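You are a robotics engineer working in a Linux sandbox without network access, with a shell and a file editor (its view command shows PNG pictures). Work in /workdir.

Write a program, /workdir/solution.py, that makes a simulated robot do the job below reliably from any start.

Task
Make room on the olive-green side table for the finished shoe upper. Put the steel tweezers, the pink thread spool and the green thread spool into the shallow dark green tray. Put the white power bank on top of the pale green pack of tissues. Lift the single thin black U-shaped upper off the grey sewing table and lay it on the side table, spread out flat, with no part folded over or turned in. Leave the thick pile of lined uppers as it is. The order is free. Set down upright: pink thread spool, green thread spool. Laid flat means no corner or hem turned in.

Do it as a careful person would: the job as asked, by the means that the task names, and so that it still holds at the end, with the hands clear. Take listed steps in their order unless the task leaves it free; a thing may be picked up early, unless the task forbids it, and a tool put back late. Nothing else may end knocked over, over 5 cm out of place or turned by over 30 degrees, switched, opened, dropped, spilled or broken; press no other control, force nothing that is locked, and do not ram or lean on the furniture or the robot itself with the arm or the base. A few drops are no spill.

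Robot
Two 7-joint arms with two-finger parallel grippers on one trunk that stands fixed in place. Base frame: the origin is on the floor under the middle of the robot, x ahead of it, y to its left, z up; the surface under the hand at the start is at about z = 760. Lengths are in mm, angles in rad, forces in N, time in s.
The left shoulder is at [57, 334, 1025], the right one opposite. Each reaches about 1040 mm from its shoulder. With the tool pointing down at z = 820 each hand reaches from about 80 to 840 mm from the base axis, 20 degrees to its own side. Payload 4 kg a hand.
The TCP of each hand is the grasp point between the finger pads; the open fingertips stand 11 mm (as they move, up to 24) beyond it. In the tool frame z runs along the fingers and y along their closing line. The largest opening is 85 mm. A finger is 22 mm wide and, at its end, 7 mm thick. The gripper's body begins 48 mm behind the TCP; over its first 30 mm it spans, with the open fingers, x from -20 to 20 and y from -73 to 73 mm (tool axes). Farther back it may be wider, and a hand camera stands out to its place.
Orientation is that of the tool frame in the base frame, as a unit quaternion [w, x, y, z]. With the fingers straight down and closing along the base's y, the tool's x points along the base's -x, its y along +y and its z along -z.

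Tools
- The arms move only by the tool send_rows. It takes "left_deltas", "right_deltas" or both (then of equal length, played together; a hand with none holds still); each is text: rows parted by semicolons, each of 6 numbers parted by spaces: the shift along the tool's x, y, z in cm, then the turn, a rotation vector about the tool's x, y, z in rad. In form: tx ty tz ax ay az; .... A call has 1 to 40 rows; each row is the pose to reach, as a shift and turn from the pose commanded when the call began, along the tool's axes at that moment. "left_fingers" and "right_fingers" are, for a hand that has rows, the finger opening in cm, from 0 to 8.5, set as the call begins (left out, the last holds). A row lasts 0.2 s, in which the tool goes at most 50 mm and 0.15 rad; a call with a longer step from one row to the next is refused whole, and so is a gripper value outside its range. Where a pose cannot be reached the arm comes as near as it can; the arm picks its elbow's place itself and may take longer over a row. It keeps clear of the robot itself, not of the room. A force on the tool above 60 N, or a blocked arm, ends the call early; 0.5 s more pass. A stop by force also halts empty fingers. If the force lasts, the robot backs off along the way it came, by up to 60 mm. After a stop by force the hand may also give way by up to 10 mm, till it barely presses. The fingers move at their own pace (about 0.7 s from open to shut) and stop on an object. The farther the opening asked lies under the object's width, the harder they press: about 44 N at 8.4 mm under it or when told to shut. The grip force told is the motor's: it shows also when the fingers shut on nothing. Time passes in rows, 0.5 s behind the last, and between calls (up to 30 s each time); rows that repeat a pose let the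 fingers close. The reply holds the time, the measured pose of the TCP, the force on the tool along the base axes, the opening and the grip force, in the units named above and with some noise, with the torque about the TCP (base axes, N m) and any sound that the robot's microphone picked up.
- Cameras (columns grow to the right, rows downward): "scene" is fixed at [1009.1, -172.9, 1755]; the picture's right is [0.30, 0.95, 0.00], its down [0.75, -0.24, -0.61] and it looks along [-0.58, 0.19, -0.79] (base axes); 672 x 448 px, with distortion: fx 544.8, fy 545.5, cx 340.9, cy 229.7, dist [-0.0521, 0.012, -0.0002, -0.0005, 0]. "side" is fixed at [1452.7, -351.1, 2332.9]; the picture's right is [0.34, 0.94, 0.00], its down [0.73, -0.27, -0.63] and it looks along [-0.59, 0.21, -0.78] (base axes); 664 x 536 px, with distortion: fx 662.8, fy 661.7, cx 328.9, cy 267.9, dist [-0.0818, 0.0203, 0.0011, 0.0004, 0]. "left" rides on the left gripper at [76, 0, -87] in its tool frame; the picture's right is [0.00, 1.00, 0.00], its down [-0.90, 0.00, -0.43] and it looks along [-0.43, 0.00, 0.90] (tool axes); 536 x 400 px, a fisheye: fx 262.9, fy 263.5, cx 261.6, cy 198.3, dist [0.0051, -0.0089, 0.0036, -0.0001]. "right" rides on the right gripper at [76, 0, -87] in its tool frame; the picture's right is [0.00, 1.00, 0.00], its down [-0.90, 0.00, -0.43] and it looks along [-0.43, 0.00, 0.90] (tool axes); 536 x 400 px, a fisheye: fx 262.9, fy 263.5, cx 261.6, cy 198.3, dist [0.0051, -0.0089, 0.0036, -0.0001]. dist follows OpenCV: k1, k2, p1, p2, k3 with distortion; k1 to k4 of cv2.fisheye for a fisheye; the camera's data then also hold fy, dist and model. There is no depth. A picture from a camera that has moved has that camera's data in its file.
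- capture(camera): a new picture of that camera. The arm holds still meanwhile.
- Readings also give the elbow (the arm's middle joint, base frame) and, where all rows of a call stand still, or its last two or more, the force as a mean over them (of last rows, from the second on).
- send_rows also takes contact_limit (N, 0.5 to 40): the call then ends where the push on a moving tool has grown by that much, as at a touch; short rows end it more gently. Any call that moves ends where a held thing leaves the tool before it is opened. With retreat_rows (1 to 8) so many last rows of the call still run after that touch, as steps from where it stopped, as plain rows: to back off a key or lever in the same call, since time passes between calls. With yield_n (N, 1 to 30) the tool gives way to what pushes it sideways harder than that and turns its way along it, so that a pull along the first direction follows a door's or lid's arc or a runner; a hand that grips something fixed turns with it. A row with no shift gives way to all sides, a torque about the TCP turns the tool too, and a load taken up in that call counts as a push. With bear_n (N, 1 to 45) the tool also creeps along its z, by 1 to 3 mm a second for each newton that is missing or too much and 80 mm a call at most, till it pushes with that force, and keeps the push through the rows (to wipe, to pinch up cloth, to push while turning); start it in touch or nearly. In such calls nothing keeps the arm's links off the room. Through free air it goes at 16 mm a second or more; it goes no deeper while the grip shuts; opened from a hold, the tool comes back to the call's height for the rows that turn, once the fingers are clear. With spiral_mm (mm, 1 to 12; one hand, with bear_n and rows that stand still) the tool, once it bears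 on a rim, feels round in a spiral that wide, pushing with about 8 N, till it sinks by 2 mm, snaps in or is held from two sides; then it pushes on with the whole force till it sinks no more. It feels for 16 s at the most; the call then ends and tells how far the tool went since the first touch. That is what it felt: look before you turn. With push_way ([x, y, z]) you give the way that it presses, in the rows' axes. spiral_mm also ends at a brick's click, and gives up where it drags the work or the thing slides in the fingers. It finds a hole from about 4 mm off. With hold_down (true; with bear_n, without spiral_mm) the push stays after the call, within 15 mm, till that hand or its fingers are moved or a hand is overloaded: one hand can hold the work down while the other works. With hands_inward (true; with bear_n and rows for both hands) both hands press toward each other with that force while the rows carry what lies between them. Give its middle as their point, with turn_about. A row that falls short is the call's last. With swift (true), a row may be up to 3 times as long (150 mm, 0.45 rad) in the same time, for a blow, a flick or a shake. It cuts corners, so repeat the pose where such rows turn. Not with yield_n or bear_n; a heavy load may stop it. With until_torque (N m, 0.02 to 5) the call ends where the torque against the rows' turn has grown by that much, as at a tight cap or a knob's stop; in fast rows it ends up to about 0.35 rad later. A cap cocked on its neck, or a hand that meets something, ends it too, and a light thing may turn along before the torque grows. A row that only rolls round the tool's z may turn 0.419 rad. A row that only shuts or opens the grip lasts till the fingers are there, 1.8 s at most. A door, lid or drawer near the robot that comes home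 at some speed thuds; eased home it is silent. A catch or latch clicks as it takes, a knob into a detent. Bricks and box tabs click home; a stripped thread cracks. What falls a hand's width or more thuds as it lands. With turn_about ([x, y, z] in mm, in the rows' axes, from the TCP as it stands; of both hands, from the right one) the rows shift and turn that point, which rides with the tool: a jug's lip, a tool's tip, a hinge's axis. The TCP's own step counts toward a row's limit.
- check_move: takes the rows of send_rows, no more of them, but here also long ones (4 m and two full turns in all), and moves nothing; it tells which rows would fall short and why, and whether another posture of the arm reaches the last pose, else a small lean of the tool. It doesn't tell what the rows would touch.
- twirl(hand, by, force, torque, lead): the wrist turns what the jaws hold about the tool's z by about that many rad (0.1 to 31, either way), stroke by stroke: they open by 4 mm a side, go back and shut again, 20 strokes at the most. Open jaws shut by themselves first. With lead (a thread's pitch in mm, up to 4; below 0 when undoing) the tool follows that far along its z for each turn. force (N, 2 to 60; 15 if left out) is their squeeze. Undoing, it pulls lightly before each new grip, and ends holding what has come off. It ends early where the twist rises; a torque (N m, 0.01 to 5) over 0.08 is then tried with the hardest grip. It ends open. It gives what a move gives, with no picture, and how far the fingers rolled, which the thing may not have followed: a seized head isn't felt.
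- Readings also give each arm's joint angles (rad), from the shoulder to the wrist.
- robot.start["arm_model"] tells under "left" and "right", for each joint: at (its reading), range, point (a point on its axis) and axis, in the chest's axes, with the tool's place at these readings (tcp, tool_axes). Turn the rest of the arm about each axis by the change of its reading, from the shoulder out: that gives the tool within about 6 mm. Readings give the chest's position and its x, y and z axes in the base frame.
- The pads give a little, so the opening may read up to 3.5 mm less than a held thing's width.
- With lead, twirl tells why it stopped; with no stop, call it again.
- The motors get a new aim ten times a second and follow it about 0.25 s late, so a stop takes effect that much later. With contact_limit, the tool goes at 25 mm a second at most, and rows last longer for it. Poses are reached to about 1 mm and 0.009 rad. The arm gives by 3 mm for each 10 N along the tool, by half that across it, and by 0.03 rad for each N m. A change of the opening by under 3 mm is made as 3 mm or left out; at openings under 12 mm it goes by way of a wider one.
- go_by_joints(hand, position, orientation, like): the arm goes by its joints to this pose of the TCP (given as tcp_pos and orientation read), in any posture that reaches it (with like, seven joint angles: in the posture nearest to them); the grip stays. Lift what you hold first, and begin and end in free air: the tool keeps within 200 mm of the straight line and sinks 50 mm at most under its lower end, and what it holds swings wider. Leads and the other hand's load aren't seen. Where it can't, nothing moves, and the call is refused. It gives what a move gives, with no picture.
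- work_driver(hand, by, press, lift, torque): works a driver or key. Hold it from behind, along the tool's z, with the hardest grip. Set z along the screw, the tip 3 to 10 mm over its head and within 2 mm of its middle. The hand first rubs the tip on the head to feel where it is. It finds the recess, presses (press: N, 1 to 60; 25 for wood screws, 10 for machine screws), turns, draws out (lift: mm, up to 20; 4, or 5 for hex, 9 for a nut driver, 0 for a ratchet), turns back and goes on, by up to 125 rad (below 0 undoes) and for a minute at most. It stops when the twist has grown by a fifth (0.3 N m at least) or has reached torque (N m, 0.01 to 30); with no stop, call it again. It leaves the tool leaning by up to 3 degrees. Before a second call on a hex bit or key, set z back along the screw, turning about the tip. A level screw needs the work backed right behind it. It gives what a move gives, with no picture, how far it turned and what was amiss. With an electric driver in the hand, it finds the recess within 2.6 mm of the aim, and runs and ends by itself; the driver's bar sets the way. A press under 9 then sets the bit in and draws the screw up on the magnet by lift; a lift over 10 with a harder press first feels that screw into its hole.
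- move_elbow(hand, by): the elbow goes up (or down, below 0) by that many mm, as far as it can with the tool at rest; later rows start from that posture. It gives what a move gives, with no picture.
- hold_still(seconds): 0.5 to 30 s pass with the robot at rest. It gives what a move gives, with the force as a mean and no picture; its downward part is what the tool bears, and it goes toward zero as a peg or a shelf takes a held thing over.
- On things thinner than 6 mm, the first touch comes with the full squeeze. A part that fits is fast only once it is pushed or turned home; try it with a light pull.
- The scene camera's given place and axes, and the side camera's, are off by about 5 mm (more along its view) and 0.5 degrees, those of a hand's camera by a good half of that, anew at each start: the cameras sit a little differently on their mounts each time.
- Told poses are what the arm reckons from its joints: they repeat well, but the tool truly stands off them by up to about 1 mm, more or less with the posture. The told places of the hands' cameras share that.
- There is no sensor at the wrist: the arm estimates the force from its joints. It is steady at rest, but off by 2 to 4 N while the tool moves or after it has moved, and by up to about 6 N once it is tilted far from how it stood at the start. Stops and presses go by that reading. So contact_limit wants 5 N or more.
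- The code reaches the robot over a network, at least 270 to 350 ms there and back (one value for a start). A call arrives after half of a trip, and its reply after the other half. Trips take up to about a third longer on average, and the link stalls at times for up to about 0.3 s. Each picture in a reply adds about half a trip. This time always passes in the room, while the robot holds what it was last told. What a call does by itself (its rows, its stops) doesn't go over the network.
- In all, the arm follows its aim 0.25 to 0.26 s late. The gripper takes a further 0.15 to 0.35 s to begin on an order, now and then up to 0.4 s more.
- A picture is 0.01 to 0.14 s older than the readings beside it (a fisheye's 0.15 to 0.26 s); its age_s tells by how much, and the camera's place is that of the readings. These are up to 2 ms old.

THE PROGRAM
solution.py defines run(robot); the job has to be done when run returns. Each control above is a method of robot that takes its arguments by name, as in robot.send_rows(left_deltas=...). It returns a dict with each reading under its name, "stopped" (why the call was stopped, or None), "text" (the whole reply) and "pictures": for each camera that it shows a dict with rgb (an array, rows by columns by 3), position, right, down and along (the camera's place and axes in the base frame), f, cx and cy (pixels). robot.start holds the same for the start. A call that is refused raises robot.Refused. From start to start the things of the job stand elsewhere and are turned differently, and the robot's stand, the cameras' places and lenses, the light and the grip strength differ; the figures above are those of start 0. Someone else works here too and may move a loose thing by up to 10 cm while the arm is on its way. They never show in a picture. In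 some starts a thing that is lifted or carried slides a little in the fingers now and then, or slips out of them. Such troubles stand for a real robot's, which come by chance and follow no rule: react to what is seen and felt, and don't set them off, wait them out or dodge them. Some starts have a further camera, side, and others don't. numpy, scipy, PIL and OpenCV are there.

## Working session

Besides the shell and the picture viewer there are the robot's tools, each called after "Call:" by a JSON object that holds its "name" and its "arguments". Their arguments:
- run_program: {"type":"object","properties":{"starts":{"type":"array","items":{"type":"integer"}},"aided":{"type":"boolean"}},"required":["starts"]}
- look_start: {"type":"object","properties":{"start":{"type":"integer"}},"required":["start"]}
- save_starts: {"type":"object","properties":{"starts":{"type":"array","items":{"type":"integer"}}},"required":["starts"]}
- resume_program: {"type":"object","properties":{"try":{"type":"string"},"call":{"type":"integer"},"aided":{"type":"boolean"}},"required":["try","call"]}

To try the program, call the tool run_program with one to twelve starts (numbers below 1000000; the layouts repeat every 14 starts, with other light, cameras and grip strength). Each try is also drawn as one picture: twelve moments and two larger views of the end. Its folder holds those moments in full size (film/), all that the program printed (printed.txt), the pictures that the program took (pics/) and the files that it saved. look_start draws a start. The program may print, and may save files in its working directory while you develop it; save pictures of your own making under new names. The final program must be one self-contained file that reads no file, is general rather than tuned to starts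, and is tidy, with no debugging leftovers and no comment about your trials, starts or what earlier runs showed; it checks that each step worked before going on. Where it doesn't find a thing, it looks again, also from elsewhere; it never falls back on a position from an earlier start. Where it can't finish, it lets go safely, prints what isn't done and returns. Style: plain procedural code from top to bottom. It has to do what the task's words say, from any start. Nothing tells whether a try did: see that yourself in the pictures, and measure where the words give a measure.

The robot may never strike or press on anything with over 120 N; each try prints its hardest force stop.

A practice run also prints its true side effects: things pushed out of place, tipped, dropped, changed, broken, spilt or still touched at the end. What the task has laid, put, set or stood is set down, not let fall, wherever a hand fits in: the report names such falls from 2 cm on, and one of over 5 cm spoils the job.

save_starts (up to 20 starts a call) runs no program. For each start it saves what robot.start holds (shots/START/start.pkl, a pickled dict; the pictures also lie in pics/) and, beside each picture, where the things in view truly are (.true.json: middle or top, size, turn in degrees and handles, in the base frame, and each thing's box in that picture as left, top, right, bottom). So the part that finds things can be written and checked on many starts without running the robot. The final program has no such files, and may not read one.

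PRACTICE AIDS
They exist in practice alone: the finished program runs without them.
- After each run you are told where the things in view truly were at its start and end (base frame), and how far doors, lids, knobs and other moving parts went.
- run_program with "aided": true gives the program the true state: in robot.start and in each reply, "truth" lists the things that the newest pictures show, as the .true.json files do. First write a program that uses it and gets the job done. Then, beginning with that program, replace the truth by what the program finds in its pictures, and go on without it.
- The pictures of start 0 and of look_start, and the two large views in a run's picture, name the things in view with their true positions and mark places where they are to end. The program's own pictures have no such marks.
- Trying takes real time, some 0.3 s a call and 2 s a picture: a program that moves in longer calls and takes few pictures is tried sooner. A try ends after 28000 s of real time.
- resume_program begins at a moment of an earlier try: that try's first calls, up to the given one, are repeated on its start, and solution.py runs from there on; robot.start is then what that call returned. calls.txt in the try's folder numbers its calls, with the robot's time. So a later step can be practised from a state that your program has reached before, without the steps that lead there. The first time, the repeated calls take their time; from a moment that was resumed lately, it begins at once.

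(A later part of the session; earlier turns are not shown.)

View /workdir/dev/m.png

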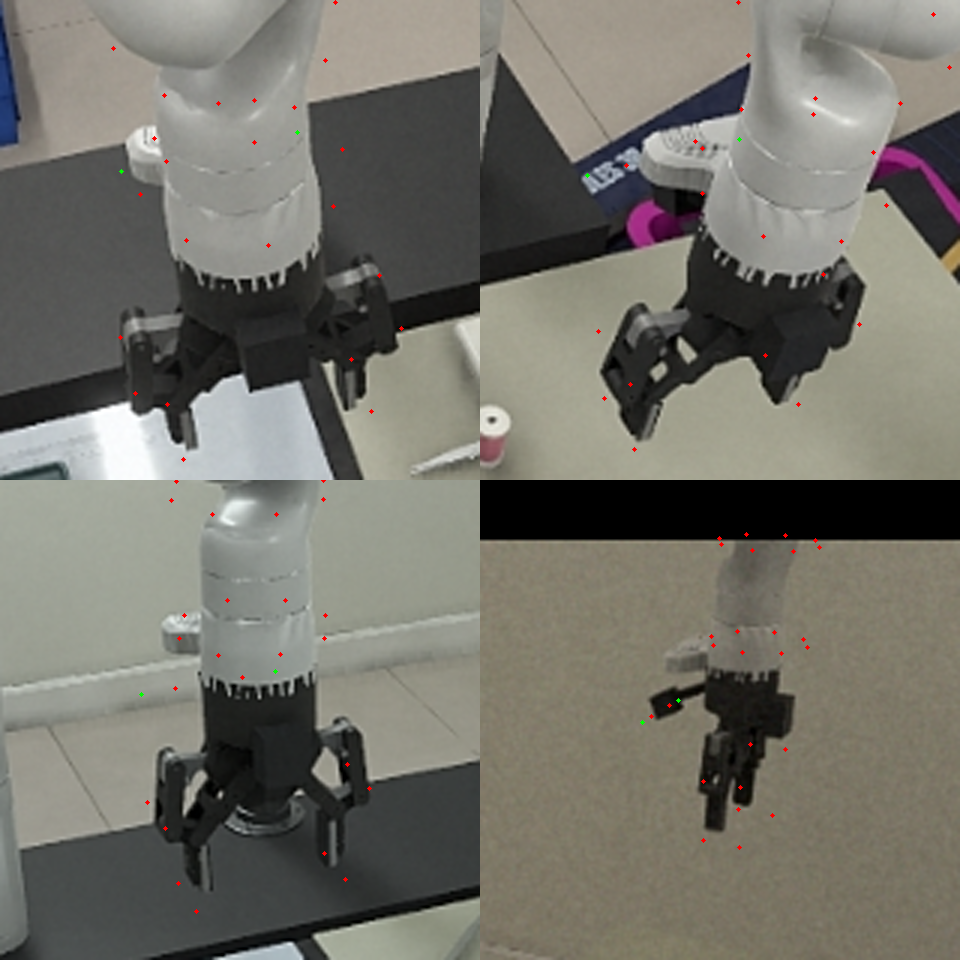

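```bash
cd /workdir; ls; wc -l src/*.py; cat dev/build.sh; cat src/a_head.py
```

```text
dev
pics
runs
shots
solution.py
src
start0
  175 src/a_head.py
  340 src/b_vision.py
  186 src/c_motion.py
  258 src/d_plan.py
  374 src/e_job.py
 1333 total
#!/bin/bash
# build.sh [final]
cd /workdir; cat src/[a-z]_*.py > solution.py; [ "$1" = final ] || cat dev/trace.py >> solution.py; python -m py_compile solution.py && rm -rf __pycache__; wc -l solution.py
"""Clear the side table into the tray and onto the tissues, then lay the shoe upper flat on it.

Things are found by fitting outlines and colours to the hand cameras' pictures, first from afar and again from close by
before each grip and each set-down. Every step is followed by a look, and is done again if it did not work.

A hand pose is (x, y, z, yaw, pitch): yaw is the side of the hand that its camera is on, and pitch leans the fingers
toward that side. The line along which the fingers close always stays level.
"""
from collections import Counter
from itertools import product

import cv2
import numpy as np
from scipy.spatial import cKDTree
from scipy.spatial.transform import Rotation

# The robot
HANDS = ("left", "right")
SHOULDER = {"left": np.array([57.0, 334.0, 1025.0]), "right": np.array([57.0, -334.0, 1025.0])}
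INWARD = {"left": -1, "right": 1}  # the sense of a turn toward the other arm
UPPER_ARM, FOREARM, TOOL = 421.0, 314.0, 309.5
POSTURE = [0, 0.3, 0, 1.4, 0, 1.45, 0]  # joint angles with the elbow on top and room to turn either way
CAMERA_MOUNT = np.array([76.0, 0.0, -87.0])
BLEED = 0.9  # pixels by which a bright background eats into a dark outline
FINGER_PROFILE = [(0, 22), (8, 22), (18, -20)]  # outward from a finger's pad, and along the tool
HAND_HULL = np.array([(x, y, z) for x in (-20, 20) for y, z in ((-55, 20), (55, 20), (-73, -48), (73, -48))]
                     + [(100, y, -90) for y in (-25, 25)]
                     + [(50 * np.cos(a), 50 * np.sin(a), z) for a in np.arange(8) * np.pi / 4 for z in (-170, -260)])

# The workplace
TABLE = 760.0
MACHINE_GAP = 550  # from the side table's edge across the sewing table to the machine's head
MACHINE_HEIGHT = 310
PILE_ZONE = 220  # the pile of lined uppers lies within this of the machine's head
TWEEZERS, PINK, GREEN = "tweezers", "pink spool", "green spool"
BANK, TRAY, PACK = "power bank", "tray", "pack of tissues"
UPPER, SIDE_TABLE = "shoe upper", "side table"
SPOOLS = (PINK, GREEN)
LOOSE = (TWEEZERS, PINK, GREEN, BANK)
UPRIGHT, LYING, INVERTED = "upright", "lying", "inverted"
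SIZE = {TWEEZERS: (120, 9, 7), PINK: (28, 28, 43), GREEN: (28, 28, 43), BANK: (95, 62, 20),
        TRAY: (148, 99, 11), PACK: (183, 100, 24), UPPER: (290, 290, 2), SIDE_TABLE: (540, 690, 0)}
UPPER_HALF = [(-145, 0), (-143, 35), (-132, 60), (-108, 84), (-60, 103), (-16, 115), (111, 144), (124, 61),
              (122, 41), (112, 22), (87, 7), (58, 6), (9, 22), (-10, 20), (-18, 12), (-20, 0)]
UPPER_OUTLINE = np.array(UPPER_HALF + [(u, -v) for u, v in UPPER_HALF[-2:0:-1]], float)

# Looking
LEAST_SCORE = {TWEEZERS: 0.65, PINK: 0.65, GREEN: 0.65, BANK: 0.62, TRAY: 0.5, PACK: 0.45, UPPER: 0.5, SIDE_TABLE: 0.4}
LENIENCE = 0.1  # a find from afar may score this much less, since a close look follows
LOOKOUTS = [{"left": (430, 370, 1090, 0, 0), "right": (430, -240, 1090, 0, 0)},
            {"left": (600, 370, 1090, 0, 0.2), "right": (600, -200, 1090, 0, 0.2)},
            {"left": (560, 560, 1000, 0.4, 0), "right": (480, 0, 1000, 0.6, 0)},
            {"left": (340, 520, 1000, 1.2, 0), "right": (360, -40, 1000, 1.4, 0)},
            {"left": (620, 220, 980, -0.2, 0.2), "right": (440, -330, 1000, 0.3, 0)}]
PARK = {"left": (380, 640, 1050, 0.5, 0), "right": (400, -520, 1130, 0, 0)}

# Handling
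OPENING = {TWEEZERS: 30, PINK: 60, GREEN: 60, BANK: 85}
HELD_WIDTH = {TWEEZERS: 9, PINK: 27, GREEN: 27, BANK: 62}
TIP_GAP = {TWEEZERS: 0.7, PINK: 13, GREEN: 13, BANK: 3.5}  # the fingertips' height over a held thing's underside
FROM_ABOVE = (0, 0, 40)  # the grip from which the fingertips go down on top of a thing
DESTINATION = {TWEEZERS: TRAY, PINK: TRAY, GREEN: TRAY, BANK: PACK}
HEAD_START = {BANK: 28, TWEEZERS: 18, PINK: 0, GREEN: 0}  # spools go last: nothing is then carried over them
TRAY_SLOT = {TWEEZERS: (0, 22), PINK: (34, -17), GREEN: (-34, -17)}
HOVER = 890.0  # TCP height for close looks and for going about empty-handed
LIFT = 58.0  # how high a thing is carried
PITCHES = (0.0, 0.2, -0.2, 0.4, -0.4)
STOOP = -0.55  # the pitch at which a lying spool is taken, to stand it up a quarter turn later
PINCH_AT = (-100, 0)  # where on the upper's toe it is pinched, in its own frame
PINCH_OPENING = 60
HANGING = 1045.0  # TCP height at which the upper hangs clear of the tables
LAYING = [(240, 1030), (120, 965), (-30, 850), (-100, 797)]  # heelward from the middle of its place, and TCP height

# What is known so far
readings = {}  # the robot's latest readings
aim = {}  # per hand: the place, axes and yaw last commanded
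mounts = {}  # per hand: its camera's true seat
olive = {}  # per hand: the side table's colour in its camera
things = {}  # per name: where the thing was last seen, and how it lay
ruled_out = {}  # per name: places where it was looked for in vain
set_by_hand = set()  # the things that were last set down, not let slip
awkward = Counter()  # per (name, hand, kind of drop): attempts that left the thing where it was


# ---------------------------------------------------------------- geometry

def wrap(angle, period=2 * np.pi):
    return (angle + period / 2) % period - period / 2


def heading(angle):
    return np.array([np.cos(angle), np.sin(angle)])


def turned(points, angle):
    c, s = heading(angle)
    return np.asarray(points, float) @ np.array([[c, s], [-s, c]])


def to_base(thing, points):
    return thing["xy"] + turned(points, thing["yaw"])


def to_own(thing, points):
    return turned(np.asarray(points, float) - thing["xy"], -thing["yaw"])


def rectangle(length, width):
    return np.array([(-1, -1), (-1, 1), (1, 1), (1, -1)]) * (length / 2, width / 2)


def circle(radius, count=16):
    return radius * heading(-np.arange(count) * 2 * np.pi / count).T


def lattice(length, width, step):
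    """Points that fill a rectangle round the origin, about step apart."""
    axes = [np.linspace(-side / 2, side / 2, int(side // step) + 1) if side >= step else [0.0]
            for side in (length, width)]
    return np.stack(np.meshgrid(*axes, indexing="ij"), -1).reshape(-1, 2)


def along_outline(outline, step):
    """Evenly spread points on a clockwise outline, each with the angle of its outward normal."""
    closed = np.vstack([outline, outline[:1]])
    sides = np.diff(closed, axis=0)
    marks = np.r_[0, np.cumsum(np.hypot(*sides.T))]
    count = int(np.ceil(marks[-1] / step))
    at = (np.arange(count) + 0.5) / count * marks[-1]
    points = np.c_[np.interp(at, marks, closed[:, 0]), np.interp(at, marks, closed[:, 1])]
    side = sides[np.searchsorted(marks, at) - 1]
    return points, np.arctan2(side[:, 0], -side[:, 1])


def outside_by(thing, points):
    """How far points lie outside a thing's footprint; negative inside."""
    own = to_own(thing, points)
    length, width, height = SIZE[thing["name"]]
    if thing["stance"] == LYING:
        length = height
    elif thing["name"] in SPOOLS:
        return np.linalg.norm(own, axis=-1) - width / 2
    over = np.abs(own) - (length / 2, width / 2)
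    return np.linalg.norm(np.maximum(over, 0), axis=-1) + np.minimum(over.max(-1), 0)


def from_machine(points):
    """How far points stand to the left of the sewing machine's head."""
    return to_own(things[SIDE_TABLE], points)[..., 1] + SIZE[SIDE_TABLE][1] / 2 + MACHINE_GAP


def on_tables(points):
    depth, width, _ = SIZE[SIDE_TABLE]
    own = to_own(things[SIDE_TABLE], points)
    return (np.abs(own[..., 0]) < depth / 2) & (own[..., 1] < width / 2) & (from_machine(points) > 30)


def tool_axes(yaw, pitch):
    c, s, cp, sp = np.cos(yaw), np.sin(yaw), np.cos(pitch), np.sin(pitch)
    return np.array([[cp * c, s, sp * c], [cp * s, -c, sp * s], [sp, 0.0, -cp]])


def tip_length(opening):
    """How far the fingertips stand beyond the TCP; they swing on 57 mm links."""
    return np.sqrt(57.0**2 - (opening / 2 - 5.5) ** 2) - 32.5


def tip_depth(opening, pitch):
    """How far the lowest corner of the 22 mm wide fingertips lies under the TCP."""
    return tip_length(opening) * np.cos(pitch) + 11 * abs(np.sin(pitch))


def measured(hand):
    w, x, y, z = readings[hand + "_orientation"]
    return np.array(readings[hand + "_tcp_pos"], float), Rotation.from_quat([x, y, z, w]).as_matrix()
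```

```bash
cd /workdir; cat src/c_motion.py
```

```text
# ---------------------------------------------------------------- moving

def bearing(hand, point):
    return np.arctan2(point[1] - SHOULDER[hand][1], point[0] - SHOULDER[hand][0])


def pose_of(hand):
    """The pose last commanded, with its yaw wound as the wrist is."""
    place, axes, about = aim[hand]
    yaw = about + wrap(np.arctan2(axes[0, 1], -axes[1, 1]) - about)
    return np.r_[place, yaw, np.arctan2(axes[2, 0], -axes[2, 2])]


def at_height(pose, z):
    return np.r_[pose[:2], z, pose[3:]]


def at_least(pose, z):
    return at_height(pose, max(pose[2], z))


def raised(pose, by):
    return at_height(pose, pose[2] + by)


def wrist_of(hand, pose):
    """Where the wrist is, from the shoulder."""
    return pose[:3] - TOOL * tool_axes(*pose[3:])[:, 2] - SHOULDER[hand]


def reach_margin(hand, pose):
    """Roughly how many mm a pose lies inside what the arm's length, its wrist joints and the other arm allow."""
    arm = wrist_of(hand, pose)
    span = np.linalg.norm(arm)
    other_shoulder = SHOULDER[hand][:2] * (1, -1)
    apart = min(np.linalg.norm(point - other_shoulder) for point in (pose[:2], SHOULDER[hand][:2] + arm[:2]))
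    margin = min(span - 255, 730 - span, apart - 235)
    if margin < 0:
        return margin
    slope = np.arcsin(arm[2] / span) - np.arccos((FOREARM**2 + span**2 - UPPER_ARM**2) / (2 * FOREARM * span))
    azimuth = np.arctan2(arm[1], arm[0])
    bend = np.arccos(tool_axes(*pose[3:])[:, 2] @ np.r_[heading(azimuth) * np.cos(slope), np.sin(slope)])
    return min(margin, 300 * (1.98 - bend), 300 * (2.4 - abs(pose[3] - azimuth)))


def machine_margin(pose):
    """How far the hand, its camera and the wrist stay from the sewing machine."""
    points = pose[:3] + HAND_HULL @ tool_axes(*pose[3:]).T
    low = points[:, 2] < TABLE + MACHINE_HEIGHT
    return from_machine(points[low, :2]).min() if low.any() and SIDE_TABLE in things else np.inf


def fingers(hand, opening):
    """The argument of send_rows that sets an opening in mm; None keeps the last."""
    return {} if opening is None else {hand + "_fingers": float(np.clip(opening, 0, 85)) / 10}


def delta_to(hand, pose):
    """The row that takes a hand from its commanded pose to another."""
    place, axes, _ = aim[hand]
    return np.r_[axes.T @ (pose[:3] - place) / 10, Rotation.from_matrix(axes.T @ tool_axes(*pose[3:])).as_rotvec()]


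def update_aim(hand, goal):
    """Reckons the commanded pose after a call: between goal and reading where they agree, else the reading."""
    place, axes = measured(hand)
    if not readings["stopped"] and np.linalg.norm(place - goal[:3]) < 4:
        place = (place + goal[:3]) / 2
    wanted = tool_axes(*goal[3:])
    lag = Rotation.from_matrix(wanted.T @ axes).as_rotvec()
    if np.linalg.norm(lag) < 0.02:
        axes = wanted @ Rotation.from_rotvec(0.4 * lag).as_matrix()
    aim[hand] = place, axes, goal[3]


def send(robot, rows, opening=None, **options):
    """Plays the poses given for each hand as one call; gives why it was stopped, or None."""
    deltas = {hand: [delta_to(hand, pose) for pose in poses] for hand, poses in rows.items()}
    first_rows = np.array([each[0] for each in deltas.values()])
    lead = 1 + int(max(np.linalg.norm(first_rows[:, :3], axis=1).max() / 4.6,
                       np.linalg.norm(first_rows[:, 3:], axis=1).max() / 0.135))
    for hand, (first, *rest) in deltas.items():
        played = [first * (k + 1) / lead for k in range(lead)] + rest
        options[hand + "_deltas"] = "; ".join(" ".join(f"{value:.4f}" for value in delta) for delta in played)
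        options.update(fingers(hand, opening))
    readings.update(robot.send_rows(**options))
    for hand, poses in rows.items():
        update_aim(hand, poses[-1])
    return readings["stopped"]


def stay(robot, hand, rows, opening=None, **options):
    """Rows that stand still, to work the fingers or to bear down."""
    options[hand + "_deltas"] = "; ".join(["0 0 0 0 0 0"] * rows)
    readings.update(robot.send_rows(**options, **fingers(hand, opening)))
    if "bear_n" in options or readings["stopped"]:
        aim[hand] = *measured(hand), aim[hand][2]


def straighten(robot, hand, pose):
    """Brings an arm to a pose in the plain posture that the reckoning of its reach assumes."""
    x, y, z, w = Rotation.from_matrix(tool_axes(*pose[3:])).as_quat()
    try:
        readings.update(robot.go_by_joints(hand=hand, position=list(pose[:3]), orientation=[w, x, y, z], like=POSTURE))
    except robot.Refused as refusal:
        print(f"The {hand} arm keeps its posture: {refusal}")
    place, axes = measured(hand)
    aim[hand] = place, axes, bearing(hand, place) + readings[hand + "_joint angles"][6] * INWARD[hand]


def short_by(rows):
    """How far, in mm at the hand's length, the hands stand off their last rows."""
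    return max(np.linalg.norm((pose_of(hand) - poses[-1]) * (1, 1, 1, 150, 150)) for hand, poses in rows.items())


def move(robot, ways, step=42.0, opening=None):
    """Takes each hand through its waypoints at step mm a row, easing in and out; gives why it ended early, or None."""
    paths = {hand: np.array([pose_of(hand), *way], float) for hand, way in ways.items()}
    legs = np.diff(list(paths.values()), axis=1)
    lengths = np.maximum(np.linalg.norm(legs[..., :3], axis=2) / step, np.linalg.norm(legs[..., 3:], axis=2) / 0.12)
    marks = np.r_[0, np.cumsum(lengths.max(0) + 1e-3)]
    pace = np.r_[0.35, 0.7, np.ones(max(int(np.ceil(marks[-1])) - 2, 0)), 0.7, 0.35]
    times = np.cumsum(pace) / pace.sum() * marks[-1]
    rows = {hand: np.array([np.interp(times, marks, column) for column in path.T]).T for hand, path in paths.items()}
    for first in range(0, len(times), 22):
        part = {hand: poses[first:first + 22] for hand, poses in rows.items()}
        stopped = send(robot, part, opening)
        if not stopped and 4 < short_by(part) < 30:
            stopped = send(robot, {hand: [poses[-1]] * 2 for hand, poses in part.items()})
        if stopped or short_by(part) > 10:
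            return stopped or "fell short"
    return None


def route(hand, goal, height=HOVER):
    """Waypoints to goal that cross at height or above, and keep off the shoulder and the sewing machine."""
    way = np.linspace(at_least(pose_of(hand), height), at_least(goal, height), 9)
    out = np.array([wrist_of(hand, pose)[:2] for pose in way])
    radius = np.linalg.norm(out, axis=1)
    way[:, :2] += out * np.maximum(min(radius[0], radius[-1], 330) / radius - 1, 0)[:, None]
    for pose in way[1:-1]:
        pose[1] += max(0, 15 - machine_margin(pose))
    return [*way, goal]


def travel(robot, hand, goal, step=42.0, opening=None, height=HOVER):
    return move(robot, {hand: route(hand, goal, height)}, step, opening)


def park(robot, hands):
    away = [hand for hand in hands if np.linalg.norm(pose_of(hand)[:3] - PARK[hand][:3]) > 20]
    if away:
        move(robot, {hand: route(hand, PARK[hand]) for hand in away}, opening=85)


def untwist(robot, hand):
    """Takes an empty hand up and back to the plain posture, if its wrist has flipped or its elbow has swung aside."""
    _, _, swing, _, roll, bend, _ = readings[hand + "_joint angles"]
    if bend < 0.2 or max(abs(swing), abs(roll)) > 1.5:
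        move(robot, {hand: [at_least(pose_of(hand), 1000)]})
        straighten(robot, hand, LOOKOUTS[0][hand])


def make_way_for(robot, hand):
    """Readies an arm for work, with the other one parked."""
    for each in HANDS:
        untwist(robot, each)
    park(robot, [other for other in HANDS if other != hand])


def lower(robot, hand, expected, lowest):
    """Goes straight down, slowly from just over the expected height on; tells whether the hand met something."""
    pose = pose_of(hand)
    slow = min(pose[2], expected + 9)
    heights = np.r_[np.arange(pose[2], slow, -5)[1:], np.arange(slow, lowest, -2), lowest]
    for first in range(0, len(heights), 36):
        if send(robot, {hand: [at_height(pose, z) for z in heights[first:first + 36]]}, contact_limit=6):
            return True
    return False


def ease_off(robot, hand):
    """The first lift after bearing down, in a call of its own since the arm was pressing deeper than it stood."""
    send(robot, {hand: [raised(pose_of(hand), by) for by in (5, 12, 22, 32, 40)]})
```

```bash
cd /workdir; cat src/d_plan.py
```

```text
# ---------------------------------------------------------------- looking for things

def look(robot, hand, held=None):
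    return make_view(hand, robot.capture(camera=hand)["pictures"][hand], held)


def note(fit):
    """Records a thing's pose, if there is one; a thing that looks the same half a turn round keeps the nearer yaw."""
    if fit is None:
        return
    if fit["name"] in things and fit["name"] != UPPER:
        before = things[fit["name"]]["yaw"]
        fit["yaw"] = before + wrap(fit["yaw"] - before, np.pi)
    things[fit["name"]] = fit


def refresh(name, view):
    """Looks for a thing round where it was; gives how far off it is now, or None if it is not to be seen."""
    before = things[name]
    fit = spot(name, [view], before["xy"], 130)
    if fit is None:
        return None
    moved = np.linalg.norm(fit["xy"] - before["xy"])
    if fit["stance"] == LYING:
        top = top_end(view, fit)
        fit["top"] = before.get("top") if top is None and moved < 20 else top
    load = [things[other] for other in LOOSE if DESTINATION[other] == name and in_place(other)]
    note(fit)
    if moved > 12:
        for thing in load:
            thing.update(xy=to_base(fit, to_own(before, thing["xy"])), yaw=thing["yaw"] + fit["yaw"] - before["yaw"])
    return moved


def lose(name):
    """Forgets a thing that is not where it was thought to be, and rules that place out for the next searches."""
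    ruled_out[name] = ruled_out.get(name, [])[-1:] + [things.pop(name)["xy"]]


def overlook(hand, xy, z):
    """A pose at height z from which the hand's camera has the place xy in the middle of its clear view."""
    ahead = bearing(hand, xy)
    poses = [np.r_[xy - 1.3 * (z - TABLE) * pitch * heading(ahead), z, ahead, pitch]
             for pitch in (0.2, 0, 0.35, -0.2, 0.5, -0.4)]
    return max(poses, key=lambda pose: min(reach_margin(hand, pose), machine_margin(pose), 15))


def look_round(robot, lookouts):
    move(robot, {hand: route(hand, lookouts[hand]) for hand in HANDS}, opening=85)
    return [look(robot, hand) for hand in HANDS]


def survey(robot):
    """The first look over both tables: sets the cameras up and finds the things; tells whether the side table shows."""
    first = {hand: make_view(hand, robot.start["pictures"][hand]) for hand in HANDS}
    for hand in HANDS:
        straighten(robot, hand, LOOKOUTS[0][hand])
    views = look_round(robot, LOOKOUTS[0]) + look_round(robot, LOOKOUTS[1])
    for hand in HANDS:
        own = [first[hand]] + [view for view in views if view["hand"] == hand]
        seat_camera(hand, own)
        balance_colours(hand, own)
    further = LOOKOUTS[2:]
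    while True:
        table = find(SIDE_TABLE, views, (520, SHOULDER["left"][1]), 160)
        if table["score"] > LEAST_SCORE[SIDE_TABLE]:
            break
        if not further:
            return False
        views += look_round(robot, further.pop(0))
    note(table)
    for name in (TRAY, PACK, UPPER) + LOOSE:
        centre = table["xy"] if name in LOOSE else to_base(table, (0, -620))
        note(spot(name, views, centre, (280, 350), LENIENCE))
    return True


def search(robot, names):
    """Looks over both tables from one pair of lookouts after another till all the named things are found."""
    views = look_round(robot, LOOKOUTS[0])
    for lookouts in LOOKOUTS[1:]:
        views = views[-2:] + look_round(robot, lookouts)
        for name in names:
            if name not in things:
                note(spot(name, views, to_base(things[SIDE_TABLE], (0, -260)), (280, 610), LENIENCE))
        if all(name in things for name in names):
            return
    ruled_out.clear()


# ---------------------------------------------------------------- planning

def in_place(name):
    if name not in things or name not in set_by_hand or DESTINATION[name] not in things:
        return False
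    thing, holder = things[name], things[DESTINATION[name]]
    if name == BANK:
        return thing["floor"] > TABLE and outside_by(holder, thing["xy"]) < -28
    if name == TWEEZERS:
        return outside_by(holder, to_base(thing, [(-56, 0), (56, 0)])).max() < -2
    return thing["stance"] == UPRIGHT and outside_by(holder, thing["xy"]) < -18


def room_at(points, *ignored):
    """The least distance from the points to any thing on the tables."""
    others = [thing for name, thing in things.items() if name != SIDE_TABLE and name not in ignored]
    return min([outside_by(thing, points).min() for thing in others], default=np.inf)


def best_of(options):
    """Of options that begin with their merit, the best; None if there is none."""
    return max(filter(None, options), key=lambda option: option[0], default=None)


def rated(hand, pose, name, merit, floor=TABLE):
    """A pose with its merit for reach, ease of the wrist and room round the hand; None if it can't be taken."""
    margin = min(reach_margin(hand, pose), reach_margin(hand, at_height(pose, HOVER)), machine_margin(pose))
    if margin < 0:
        return None
    tips = [(x, side * (OPENING[name] / 2 + y), z) for x in (-12, 0, 12) for side in (-1, 1) for y, z in FINGER_PROFILE]
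    points = pose[:3] + np.vstack([tips, HAND_HULL[HAND_HULL[:, 2] < 0]]) @ tool_axes(*pose[3:]).T
    rooms = {}
    for other, thing in things.items():
        top = thing["floor"] + SIZE[other][2]
        low = points[:, 2] < top + 8
        if other in LOOSE + (PACK,) and other != name and top > floor and low.any():
            rooms[other] = outside_by(thing, points[low, :2]).min()
    if rooms.get(PACK, np.inf) < 1:
        return None
    room = min(rooms.values(), default=np.inf)
    twist = abs(pose[3] - bearing(hand, pose)) + abs(pose[3] - pose_of(hand)[3])
    return merit + min(margin, 40) / 4 + 1.5 * min(room, 15) + 6 * min(room - 4, 0) - 2 * twist, pose


def usual_grip(thing):
    """How a thing is held: the shift along it, the turn from its length, and the fingertips' height over its floor."""
    return 0, 0, TIP_GAP[thing["name"]] if thing["stance"] == UPRIGHT else 3


def makeshift_grips(thing):
    """Grips that lift a thing away from the tray's rim: the tweezers off their middle, the others higher up."""
    if thing["name"] == TWEEZERS:
        return [(offset, 0, TIP_GAP[TWEEZERS]) for offset in (-40, -20, 20, 40)]
    return [(0, np.pi / 2 if thing["stance"] == LYING else 0, SIZE[TRAY][2] + 2)]


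def catches_rim(thing, grip):
    """Whether fingers that close with this grip would sweep across the tray's rim."""
    offset, _, gap = grip
    if TRAY not in things or thing["floor"] + gap >= TABLE + SIZE[TRAY][2]:
        return False
    span = OPENING[thing["name"]] + 14
    sweep = to_base(thing, lattice(span if thing["stance"] == INVERTED else 30, span, 6) + (offset, 0))
    depth = outside_by(things[TRAY], sweep)
    return depth.min() < 3 and depth.max() > -3


def best_pose(hand, pitch, thing, merit=0.0, grip=None):
    """The best pose of a hand at a given pitch on a thing as it lies, or is to lie, with its merit."""
    name = thing["name"]
    offset, turn, gap = grip or usual_grip(thing)
    ahead = bearing(hand, thing["xy"])
    turns = wrap(thing["yaw"] + turn + np.array([0, np.pi]) - ahead)
    if name in SPOOLS and thing["stance"] != LYING:
        turns = np.arange(-8, 9) * 0.26
    if pitch == STOOP and thing.get("top") is not None:
        turns = turns[np.cos(ahead + turns - thing["top"]) > 0]
    xy = to_base(thing, (offset, 0))
    z = thing["floor"] + gap + tip_depth(HELD_WIDTH[name], pitch)
    forward = 7 if pitch == STOOP else 0
    merit -= 20 * abs(pitch) + abs(offset) / 4
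    return best_of(rated(hand, np.r_[xy + forward * heading(yaw), z, yaw, pitch], name, merit, thing["floor"])
                   for yaw in ahead + turns)


def placed(name, own, turn, floor):
    """A thing as it would lie at a point and turn in its destination's own frame."""
    holder = things[DESTINATION[name]]
    return {"name": name, "stance": UPRIGHT, "xy": to_base(holder, own), "yaw": holder["yaw"] + turn, "floor": floor}


def final_drop(name, hand, pitch):
    """The best pose at which to set a thing down on the pack or in the tray, with its merit."""
    options = []
    if name == BANK:
        for own, (turn, cost) in product(lattice(20, 20, 10), ((0, 0), (np.pi / 2, 5), (0.6, 8), (-0.6, 8))):
            goal = placed(name, own, turn, TABLE + SIZE[PACK][2])
            options.append(best_pose(hand, pitch, goal, -np.hypot(*own) / 2 - cost))
        return best_of(options)
    slots, outline = (lattice(0, 48, 8), lattice(120, 9, 8)) if name == TWEEZERS else (lattice(88, 40, 10), circle(14))
    for slot in np.vstack([TRAY_SLOT[name], slots]):
        room = room_at(to_base(things[TRAY], slot + outline), name, TRAY, UPPER)
        options.append((2 * min(room - 16, 0) - np.hypot(*(slot - TRAY_SLOT[name])) / 4, slot))
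    merit, slot = best_of(options)
    return best_pose(hand, pitch, placed(name, slot, 0, TABLE + 2), merit)


def free_spots(name):
    """Spots on the side table, best first, each with a merit for the room there and for both hands' reach."""
    spots = []
    for xy in to_base(things[SIDE_TABLE], lattice(320, 400, 40) - (0, 80)):
        spans = [np.linalg.norm(xy - SHOULDER[hand][:2]) for hand in HANDS]
        room = room_at(xy[None], name) - max(SIZE[name][:2]) / 2
        spots.append((min(room, 50) - 50 - max(max(spans) - 600, 0) / 4 - max(380 - min(spans), 0) / 4, xy))
    return sorted(spots, key=lambda option: -option[0])


def halfway_drop(name, hand, pitch):
    """The best pose at which to set a thing down as it is, where it is easy to take again."""
    merit, xy = free_spots(name)[0]
    righter = min(HANDS, key=lambda each: awkward[name, each, righting_drop])
    yaw = bearing(righter, xy) + 1.3 * INWARD[righter] if name in SPOOLS else 0.3
    return best_pose(hand, pitch, dict(things[name], xy=xy, yaw=yaw, floor=TABLE, top=None), merit)


def righting_drop(name, hand, pitch):
    """The best pose at which to set a tipped spool down a quarter turn on, with the hand low and across the arm."""
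    turns = np.array([0.9, 1.2, 1.5]) * INWARD[hand]
    return best_of(rated(hand, np.r_[xy - 15 * heading(yaw), TABLE + 28, yaw, pitch + np.pi / 2], name, merit)
                   for merit, xy in free_spots(name)[:12] for yaw in bearing(hand, xy) + turns)


def drag_end(name, hand, pitch):
    """The nearest pose to which to draw a thing by its top, so that a finger then fits between it and the pack."""
    if PACK not in things:
        return None
    thing = things[name]
    needed = to_base(thing, lattice(26, OPENING[name] + 20, 6))
    ways = np.vstack([circle(radius) for radius in range(12, 60, 6)])
    merit, way = best_of((3 * min(outside_by(things[PACK], needed + way).min() - 6, 0) - np.hypot(*way), way)
                         for way in ways)
    return best_pose(hand, pitch, dict(thing, xy=thing["xy"] + way), merit, FROM_ABOVE)


def best_plan(name):
    """The best way to bring a thing to its place, else a step nearer to it: (merit, hand, grasp, kind of drop)."""
    thing = things[name]
    usual = [usual_grip(thing)]
    tiers = [(final_drop, PITCHES, usual) if thing["stance"] == UPRIGHT else (righting_drop, [STOOP], usual),
             (halfway_drop, PITCHES, usual),
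             (halfway_drop, PITCHES, makeshift_grips(thing)),
             (drag_end, PITCHES, [FROM_ABOVE])]
    for kind, pitches, grips in tiers:
        options = []
        for hand, pitch, grip in product(HANDS, pitches, grips):
            failures = awkward[name, hand, kind]
            if failures >= 2 or catches_rim(thing, grip):
                continue
            grasp = best_pose(hand, pitch, thing, grip=grip)
            drop = grasp and kind(name, hand, pitch)
            if drop:
                way = min(np.linalg.norm(grasp[1][:2] - pose_of(hand)[:2]), 100)
                options.append((grasp[0] + drop[0] - way / 25 - 25 * failures, hand, grasp[1], kind))
        if options:
            return best_of(options)
    return None
```

```bash
cd /workdir; cat src/e_job.py
```

```text
# ---------------------------------------------------------------- the small things

def holds(hand, name):
    return 0.4 * HELD_WIDTH[name] < readings[hand + "_width"] < max(SIZE[name][1:]) + 6


def held_block(name):
    """Corners of a box round a held thing, in the tool frame."""
    length, width, height = SIZE[name]
    bottom = tip_length(HELD_WIDTH[name]) + TIP_GAP[name]
    return [(x, y, z) for x, y in rectangle(length + 14, width + 8) for z in (bottom + 3, bottom - height - 4)]


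def close_look(robot, hand, name):
    """Looks for a thing under the hand, if need be from another side too; gives the view that shows it, or None."""
    view = look(robot, hand)
    if refresh(name, view) is not None:
        return view
    pose = pose_of(hand)
    yaw = pose[3] + np.copysign(1.2, bearing(hand, pose) - pose[3])
    travel(robot, hand, np.r_[pose[:2], HOVER + 50, yaw, max(pose[4], 0)])
    view = look(robot, hand)
    return view if refresh(name, view) is not None else None


def stands_over(hand, grasp):
    """Whether the hand is over a grasp, and turned as that needs or else looking from the other side."""
    pose = pose_of(hand)
    off = np.abs(grasp - pose)
    return np.hypot(*off[:2]) < 15 and ((off[3] < 0.6 and off[4] < 0.1) or pose[2] > HOVER + 25)


def approach(robot, name):
    """Brings a hand over a thing till a close look agrees with the plan; gives that plan, or None."""
    looked = None
    for _ in range(5):
        plan = best_plan(name)
        if plan is None:
            return None
        _, hand, grasp, kind = plan
        if looked == hand and stands_over(hand, grasp):
            return plan
        make_way_for(robot, hand)
        if travel(robot, hand, at_height(grasp, HOVER), opening=85):
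            awkward[name, hand, kind] += 1
            park(robot, [hand])
            return None
        view, looked = close_look(robot, hand, name), hand
        if view is None:
            lose(name)
            return None
        for other in LOOSE:
            if other != name and other in things and np.linalg.norm(things[other]["xy"] - grasp[:2]) < 200:
                note(spot(other, [view], things[other]["xy"], 110, -LENIENCE))
    return None


def take(robot, hand, name, grasp):
    """Goes down round a thing, grips it and lifts it; tells whether it came along."""
    if move(robot, {hand: [at_height(grasp, HOVER - 10), raised(grasp, 50)]}, 25, OPENING[name]):
        return False
    if name == TWEEZERS:
        met = lower(robot, hand, grasp[2], grasp[2] - 6)  # so thin that the fingertips feel for the table
    else:
        met = lower(robot, hand, grasp[2] - 9, grasp[2])
    if pose_of(hand)[2] > grasp[2] + (5 if name == BANK else 10):
        return False
    if met:
        send(robot, {hand: [raised(pose_of(hand), 1.5)] * 2})
    stay(robot, hand, 2, 0)
    if not holds(hand, name) or move(robot, {hand: [raised(pose_of(hand), LIFT)]}, 15):
        return False
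    return holds(hand, name)


def carry_over(robot, hand, name, drop, level, rise=0, step=30):
    """Takes a held thing across at level, to rise over that above drop; tells whether it got there, still held."""
    return not travel(robot, hand, at_height(drop, level + rise), step, height=level) and holds(hand, name)


def carry(robot, hand, name, grasp, kind):
    """Carries a held thing over its place; gives the pose to set it down at, or None if it did not get there.

    The tray or the pack is looked for anew from over it. Where it can't be found, the thing is put by for now.
    """
    level, pitch = grasp[2] + LIFT, grasp[4]
    drop = kind(name, hand, pitch)
    if kind is final_drop:
        for rise in (0, 60, 60, 100):
            if not drop:
                break
            if not carry_over(robot, hand, name, drop[1], level, rise):
                return None
            moved = refresh(DESTINATION[name], look(robot, hand, held_block(name)))
            drop = final_drop(name, hand, pitch)
            if drop and moved is not None and moved < 12:
                return drop[1]
        drop = halfway_drop(name, hand, pitch)
    if drop and carry_over(robot, hand, name, drop[1], level):
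        return drop[1]
    return None


def set_down(robot, hand, name, grasp, drop):
    """Takes a held thing over drop and lowers it till it stands; tells whether it did, still held."""
    if not carry_over(robot, hand, name, drop, grasp[2] + LIFT, step=20):
        return False
    return lower(robot, hand, drop[2], TABLE + 10) and holds(hand, name)


def transfer(robot, hand, name, grasp, kind):
    """Takes a thing, carries it and sets it down; puts it back if it can't be brought there."""
    drop = carry(robot, hand, name, grasp, kind) if take(robot, hand, name, grasp) else None
    if drop is not None and set_down(robot, hand, name, grasp, drop):
        set_by_hand.add(name)
        return
    stay(robot, hand, 2)
    if holds(hand, name):
        set_down(robot, hand, name, grasp, grasp)


def drag(robot, hand, name, start):
    """Bears down on a thing with the fingertips and draws it along the table."""
    end = drag_end(name, hand, start[4])[1]
    if move(robot, {hand: [raised(start, 20)]}, 25, HELD_WIDTH[name] / 2):
        return
    if lower(robot, hand, start[2], start[2] - FROM_ABOVE[2]):
        way = np.r_[end[:2] - start[:2], 0, 0, 0]
        send(robot, {hand: [pose_of(hand) + share * way for share in np.linspace(0, 1, 16)]}, bear_n=8)
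        ease_off(robot, hand)


def let_go(robot, hand, opening):
    """Opens the fingers, goes straight up and turns the camera to look down."""
    stay(robot, hand, 2, opening)
    pose = at_least(pose_of(hand), HOVER)
    move(robot, {hand: [pose]}, 20)
    move(robot, {hand: [np.r_[pose[:4], pose[4] if pose[4] < 0.5 else 0]]}, opening=85)


def shift(robot, name):
    """One attempt to bring a thing to its place, or nearer to it; ends with a look at where it came to lie."""
    plan = approach(robot, name)
    if plan is None:
        return
    _, hand, grasp, kind = plan
    set_by_hand.discard(name)
    if kind is drag_end:
        drag(robot, hand, name, grasp)
    else:
        transfer(robot, hand, name, grasp, kind)
    width = readings[hand + "_width"]
    let_go(robot, hand, max(HELD_WIDTH[name] + 16, width + 16 if holds(hand, name) else width))
    ruled_out.pop(name, None)
    things[name].update(xy=pose_of(hand)[:2], top=None)
    view = close_look(robot, hand, name)
    if view is None:
        del things[name]
        return
    xy = things[name]["xy"]
    if name not in set_by_hand and np.linalg.norm(xy - grasp[:2]) < 15:
        awkward[name, hand, kind] += 1
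    for holder in (TRAY, PACK):
        if holder in things and outside_by(things[holder], xy) < (0 if name in set_by_hand else 100):
            refresh(holder, view)


def clear_side_table(robot):
    """Shifts the small things, the most promising first, till each is in its place or has used up its attempts."""
    attempts = Counter()
    while True:
        waiting = [name for name in LOOSE if not in_place(name) and attempts[name] < 8]
        if not waiting:
            return
        needed = [DESTINATION[name] for name in waiting] + waiting
        missing = [name for name in (TRAY, PACK) + LOOSE if name in needed and name not in things]
        if missing:
            search(robot, missing)
        options = []
        for name in waiting:
            plan = best_plan(name) if name in things and DESTINATION[name] in things else None
            if plan:
                options.append((plan[0] + HEAD_START[name] - 5 * attempts[name], name))
            else:
                attempts[name] += 4
        if options:
            name = best_of(options)[1]
            attempts[name] += 1
            shift(robot, name)


def inspect(robot, holder):
    """Looks over the tray or the pack anew, and forgets what is no longer to be seen there."""
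    hand = min(HANDS, key=lambda each: np.linalg.norm(things[holder]["xy"] - SHOULDER[each][:2]))
    make_way_for(robot, hand)
    travel(robot, hand, overlook(hand, things[holder]["xy"], HOVER + 20), opening=85)
    view = close_look(robot, hand, holder)
    if view is None:
        del things[holder]
        return
    for name in LOOSE:
        if DESTINATION[name] == holder and name in things and refresh(name, view) is None:
            del things[name]


def put_down(robot, hand):
    """Sets down whatever the hand still holds, and takes the hand up and away from it."""
    if 1.5 < readings[hand + "_width"] < 70 and readings[hand + "_finger_force"] > 10:
        lower(robot, hand, TABLE + 60, TABLE + 15)
    let_go(robot, hand, 85)


# ---------------------------------------------------------------- the shoe upper

def upper_in_place():
    if UPPER not in things or not things[UPPER].get("flat"):
        return False
    return outside_by(things[SIDE_TABLE], to_base(things[UPPER], UPPER_OUTLINE)).max() < -40


def examine_upper(robot):
    """Looks down on the upper and records its pose, whether it lies flat and its rim; tells whether it was seen."""
    make_way_for(robot, "left")
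    for _ in range(3):
        centre = things[UPPER]["xy"]
        travel(robot, "left", overlook("left", centre, 1030), opening=85)
        view = look(robot, "left")
        points, depth, core = black_patch(view, centre)
        if core.sum() < 300:
            lose(UPPER)
            return False
        middle = points[core].mean(0)
        things[UPPER]["xy"] = middle
        if np.linalg.norm(middle - centre) < 35:
            break
    upper = find(UPPER, [view], middle, 60)
    outline = to_base(upper, along_outline(UPPER_OUTLINE, 4)[0])
    widest_gap = cKDTree(points).query(outline)[0].max()
    flat = upper["score"] > 0.8 and widest_gap < 20
    rim = points[core & (depth > min(32, depth[core].max() - 4))]
    if flat:
        things[UPPER] = dict(upper, flat=True, toe=upper, rim=rim)
    else:
        things[UPPER] = dict(upper, xy=middle, flat=False, toe=find_toe(view, middle), rim=rim)
    return True


def pinch_plan(by_toe, attempt):
    """Where to pinch the upper so that the fold runs across it: (pose, the side that it will hang on), or None.

    With its toe hidden, it is taken at one far end or another, to hang out and show the toe the next time.
    """
    upper = things[UPPER]
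    if by_toe:
        xy, onward = to_base(upper["toe"], PINCH_AT), upper["toe"]["yaw"]
    else:
        out = upper["rim"] - upper["xy"]
        far = np.argmax(np.linalg.norm(out, axis=1) + 0.4 * out @ heading(2.4 * attempt))
        xy, onward = upper["rim"][far], np.arctan2(-out[far, 1], -out[far, 0])
    ahead = bearing("left", xy)
    turns = {side: wrap(onward - side * np.pi / 2 - ahead) for side in (1, -1)}
    for pitch in (0, 0.1, -0.1, 0.2, -0.2, 0.3, -0.3, 0.4, -0.4, 0.5, -0.5):
        for side in sorted(turns, key=lambda each: abs(turns[each])):
            pose = np.r_[xy, TABLE + SIZE[UPPER][2] + tip_depth(PINCH_OPENING, pitch), ahead + turns[side], pitch]
            pose[:2] -= tip_length(PINCH_OPENING) * tool_axes(*pose[3:])[:2, 2]
            if min(reach_margin("left", pose), reach_margin("left", raised(pose, 60))) > 5:
                return pose, side
    return None


def has_cloth():
    return 1.5 < readings["left_width"] < 20


def hanging_pose(pinch):
    """Where the pinched upper is lifted to: over its middle and toward the side table, within easy reach."""
    toward = things[SIDE_TABLE]["xy"] - pinch[:2]
    xy = 0.6 * pinch[:2] + 0.4 * things[UPPER]["xy"] + toward * min(120 / np.linalg.norm(toward), 1)
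    out = np.clip(np.linalg.norm(xy - SHOULDER["left"][:2]), 330, 630)
    return np.r_[SHOULDER["left"][:2] + out * heading(bearing("left", xy)), HANGING, pinch[3], 0]


def pinch_up(robot, pinch):
    """Pinches a fold of the upper and lifts it till it hangs; tells whether it came along."""
    if travel(robot, "left", raised(pinch, 14), opening=PINCH_OPENING, height=pinch[2] + 60):
        return False
    if not lower(robot, "left", pinch[2], pinch[2] - 9):
        return False
    stay(robot, "left", 4, bear_n=10)
    stay(robot, "left", 8, 0, bear_n=10)
    ease_off(robot, "left")
    if not has_cloth() or move(robot, {"left": [hanging_pose(pinch)]}, 25):
        return False
    return has_cloth()


def lay_down(robot, side):
    """Trails the hanging upper onto the side table, far end first, and strokes the pinched fold open."""
    table = things[SIDE_TABLE]
    way = [np.r_[to_base(table, (-15, 50 + side * offset)), z, table["yaw"], 0] for offset, z in LAYING]
    if travel(robot, "left", way[0], 25) or not has_cloth():
        return
    if move(robot, {"left": way[1:]}, 16) or not has_cloth():
        return
    lower(robot, "left", TABLE + 26, TABLE + 20)
    for opening in (None, 25, 45, 60, 75):
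        stay(robot, "left", 3, opening, bear_n=6)
    ease_off(robot, "left")


def move_upper(robot):
    """Lays the upper on the side table, again and again till a look shows it flat there."""
    by_toe = 0  # pinches by the toe in a row
    for attempt in range(10):
        if UPPER not in things:
            search(robot, [UPPER])
        if UPPER not in things:
            return
        if not examine_upper(robot):
            continue
        if upper_in_place() or attempt == 9:
            return
        if things[UPPER]["flat"] or (things[UPPER]["toe"] and by_toe < 2):
            by_toe += 1
        else:
            by_toe = 0
        plan = pinch_plan(by_toe > 0, attempt)
        if plan is None:
            continue
        pinch, side = plan
        if pinch_up(robot, pinch):
            lay_down(robot, side)
            pose = pose_of("left")
            things[UPPER].update(xy=pose[:2] + 100 * heading(pose[3] + side * np.pi / 2), flat=False)
        put_down(robot, "left")


# ---------------------------------------------------------------- the job

def side_table_clear():
    return all(outside_by(things[SIDE_TABLE], things[name]["xy"]) > 0 for name in LOOSE if name in things)


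def undone():
    return [name for name in LOOSE if not in_place(name)] + ([] if upper_in_place() else [UPPER])


def work(robot):
    if not survey(robot):
        return
    for _ in range(3):
        awkward.clear()
        clear_side_table(robot)
        if side_table_clear():
            move_upper(robot)
        for holder in (PACK, TRAY):
            if holder in things:
                inspect(robot, holder)
        if not undone():
            return


def run(robot):
    readings.update(robot.start)
    try:
        work(robot)
    except robot.Refused as refusal:
        print("A call was refused:", refusal)
        for hand in HANDS:
            put_down(robot, hand)
    park(robot, HANDS)
    print("Not done: " + ", ".join(undone()) if undone() else "All done.")
```

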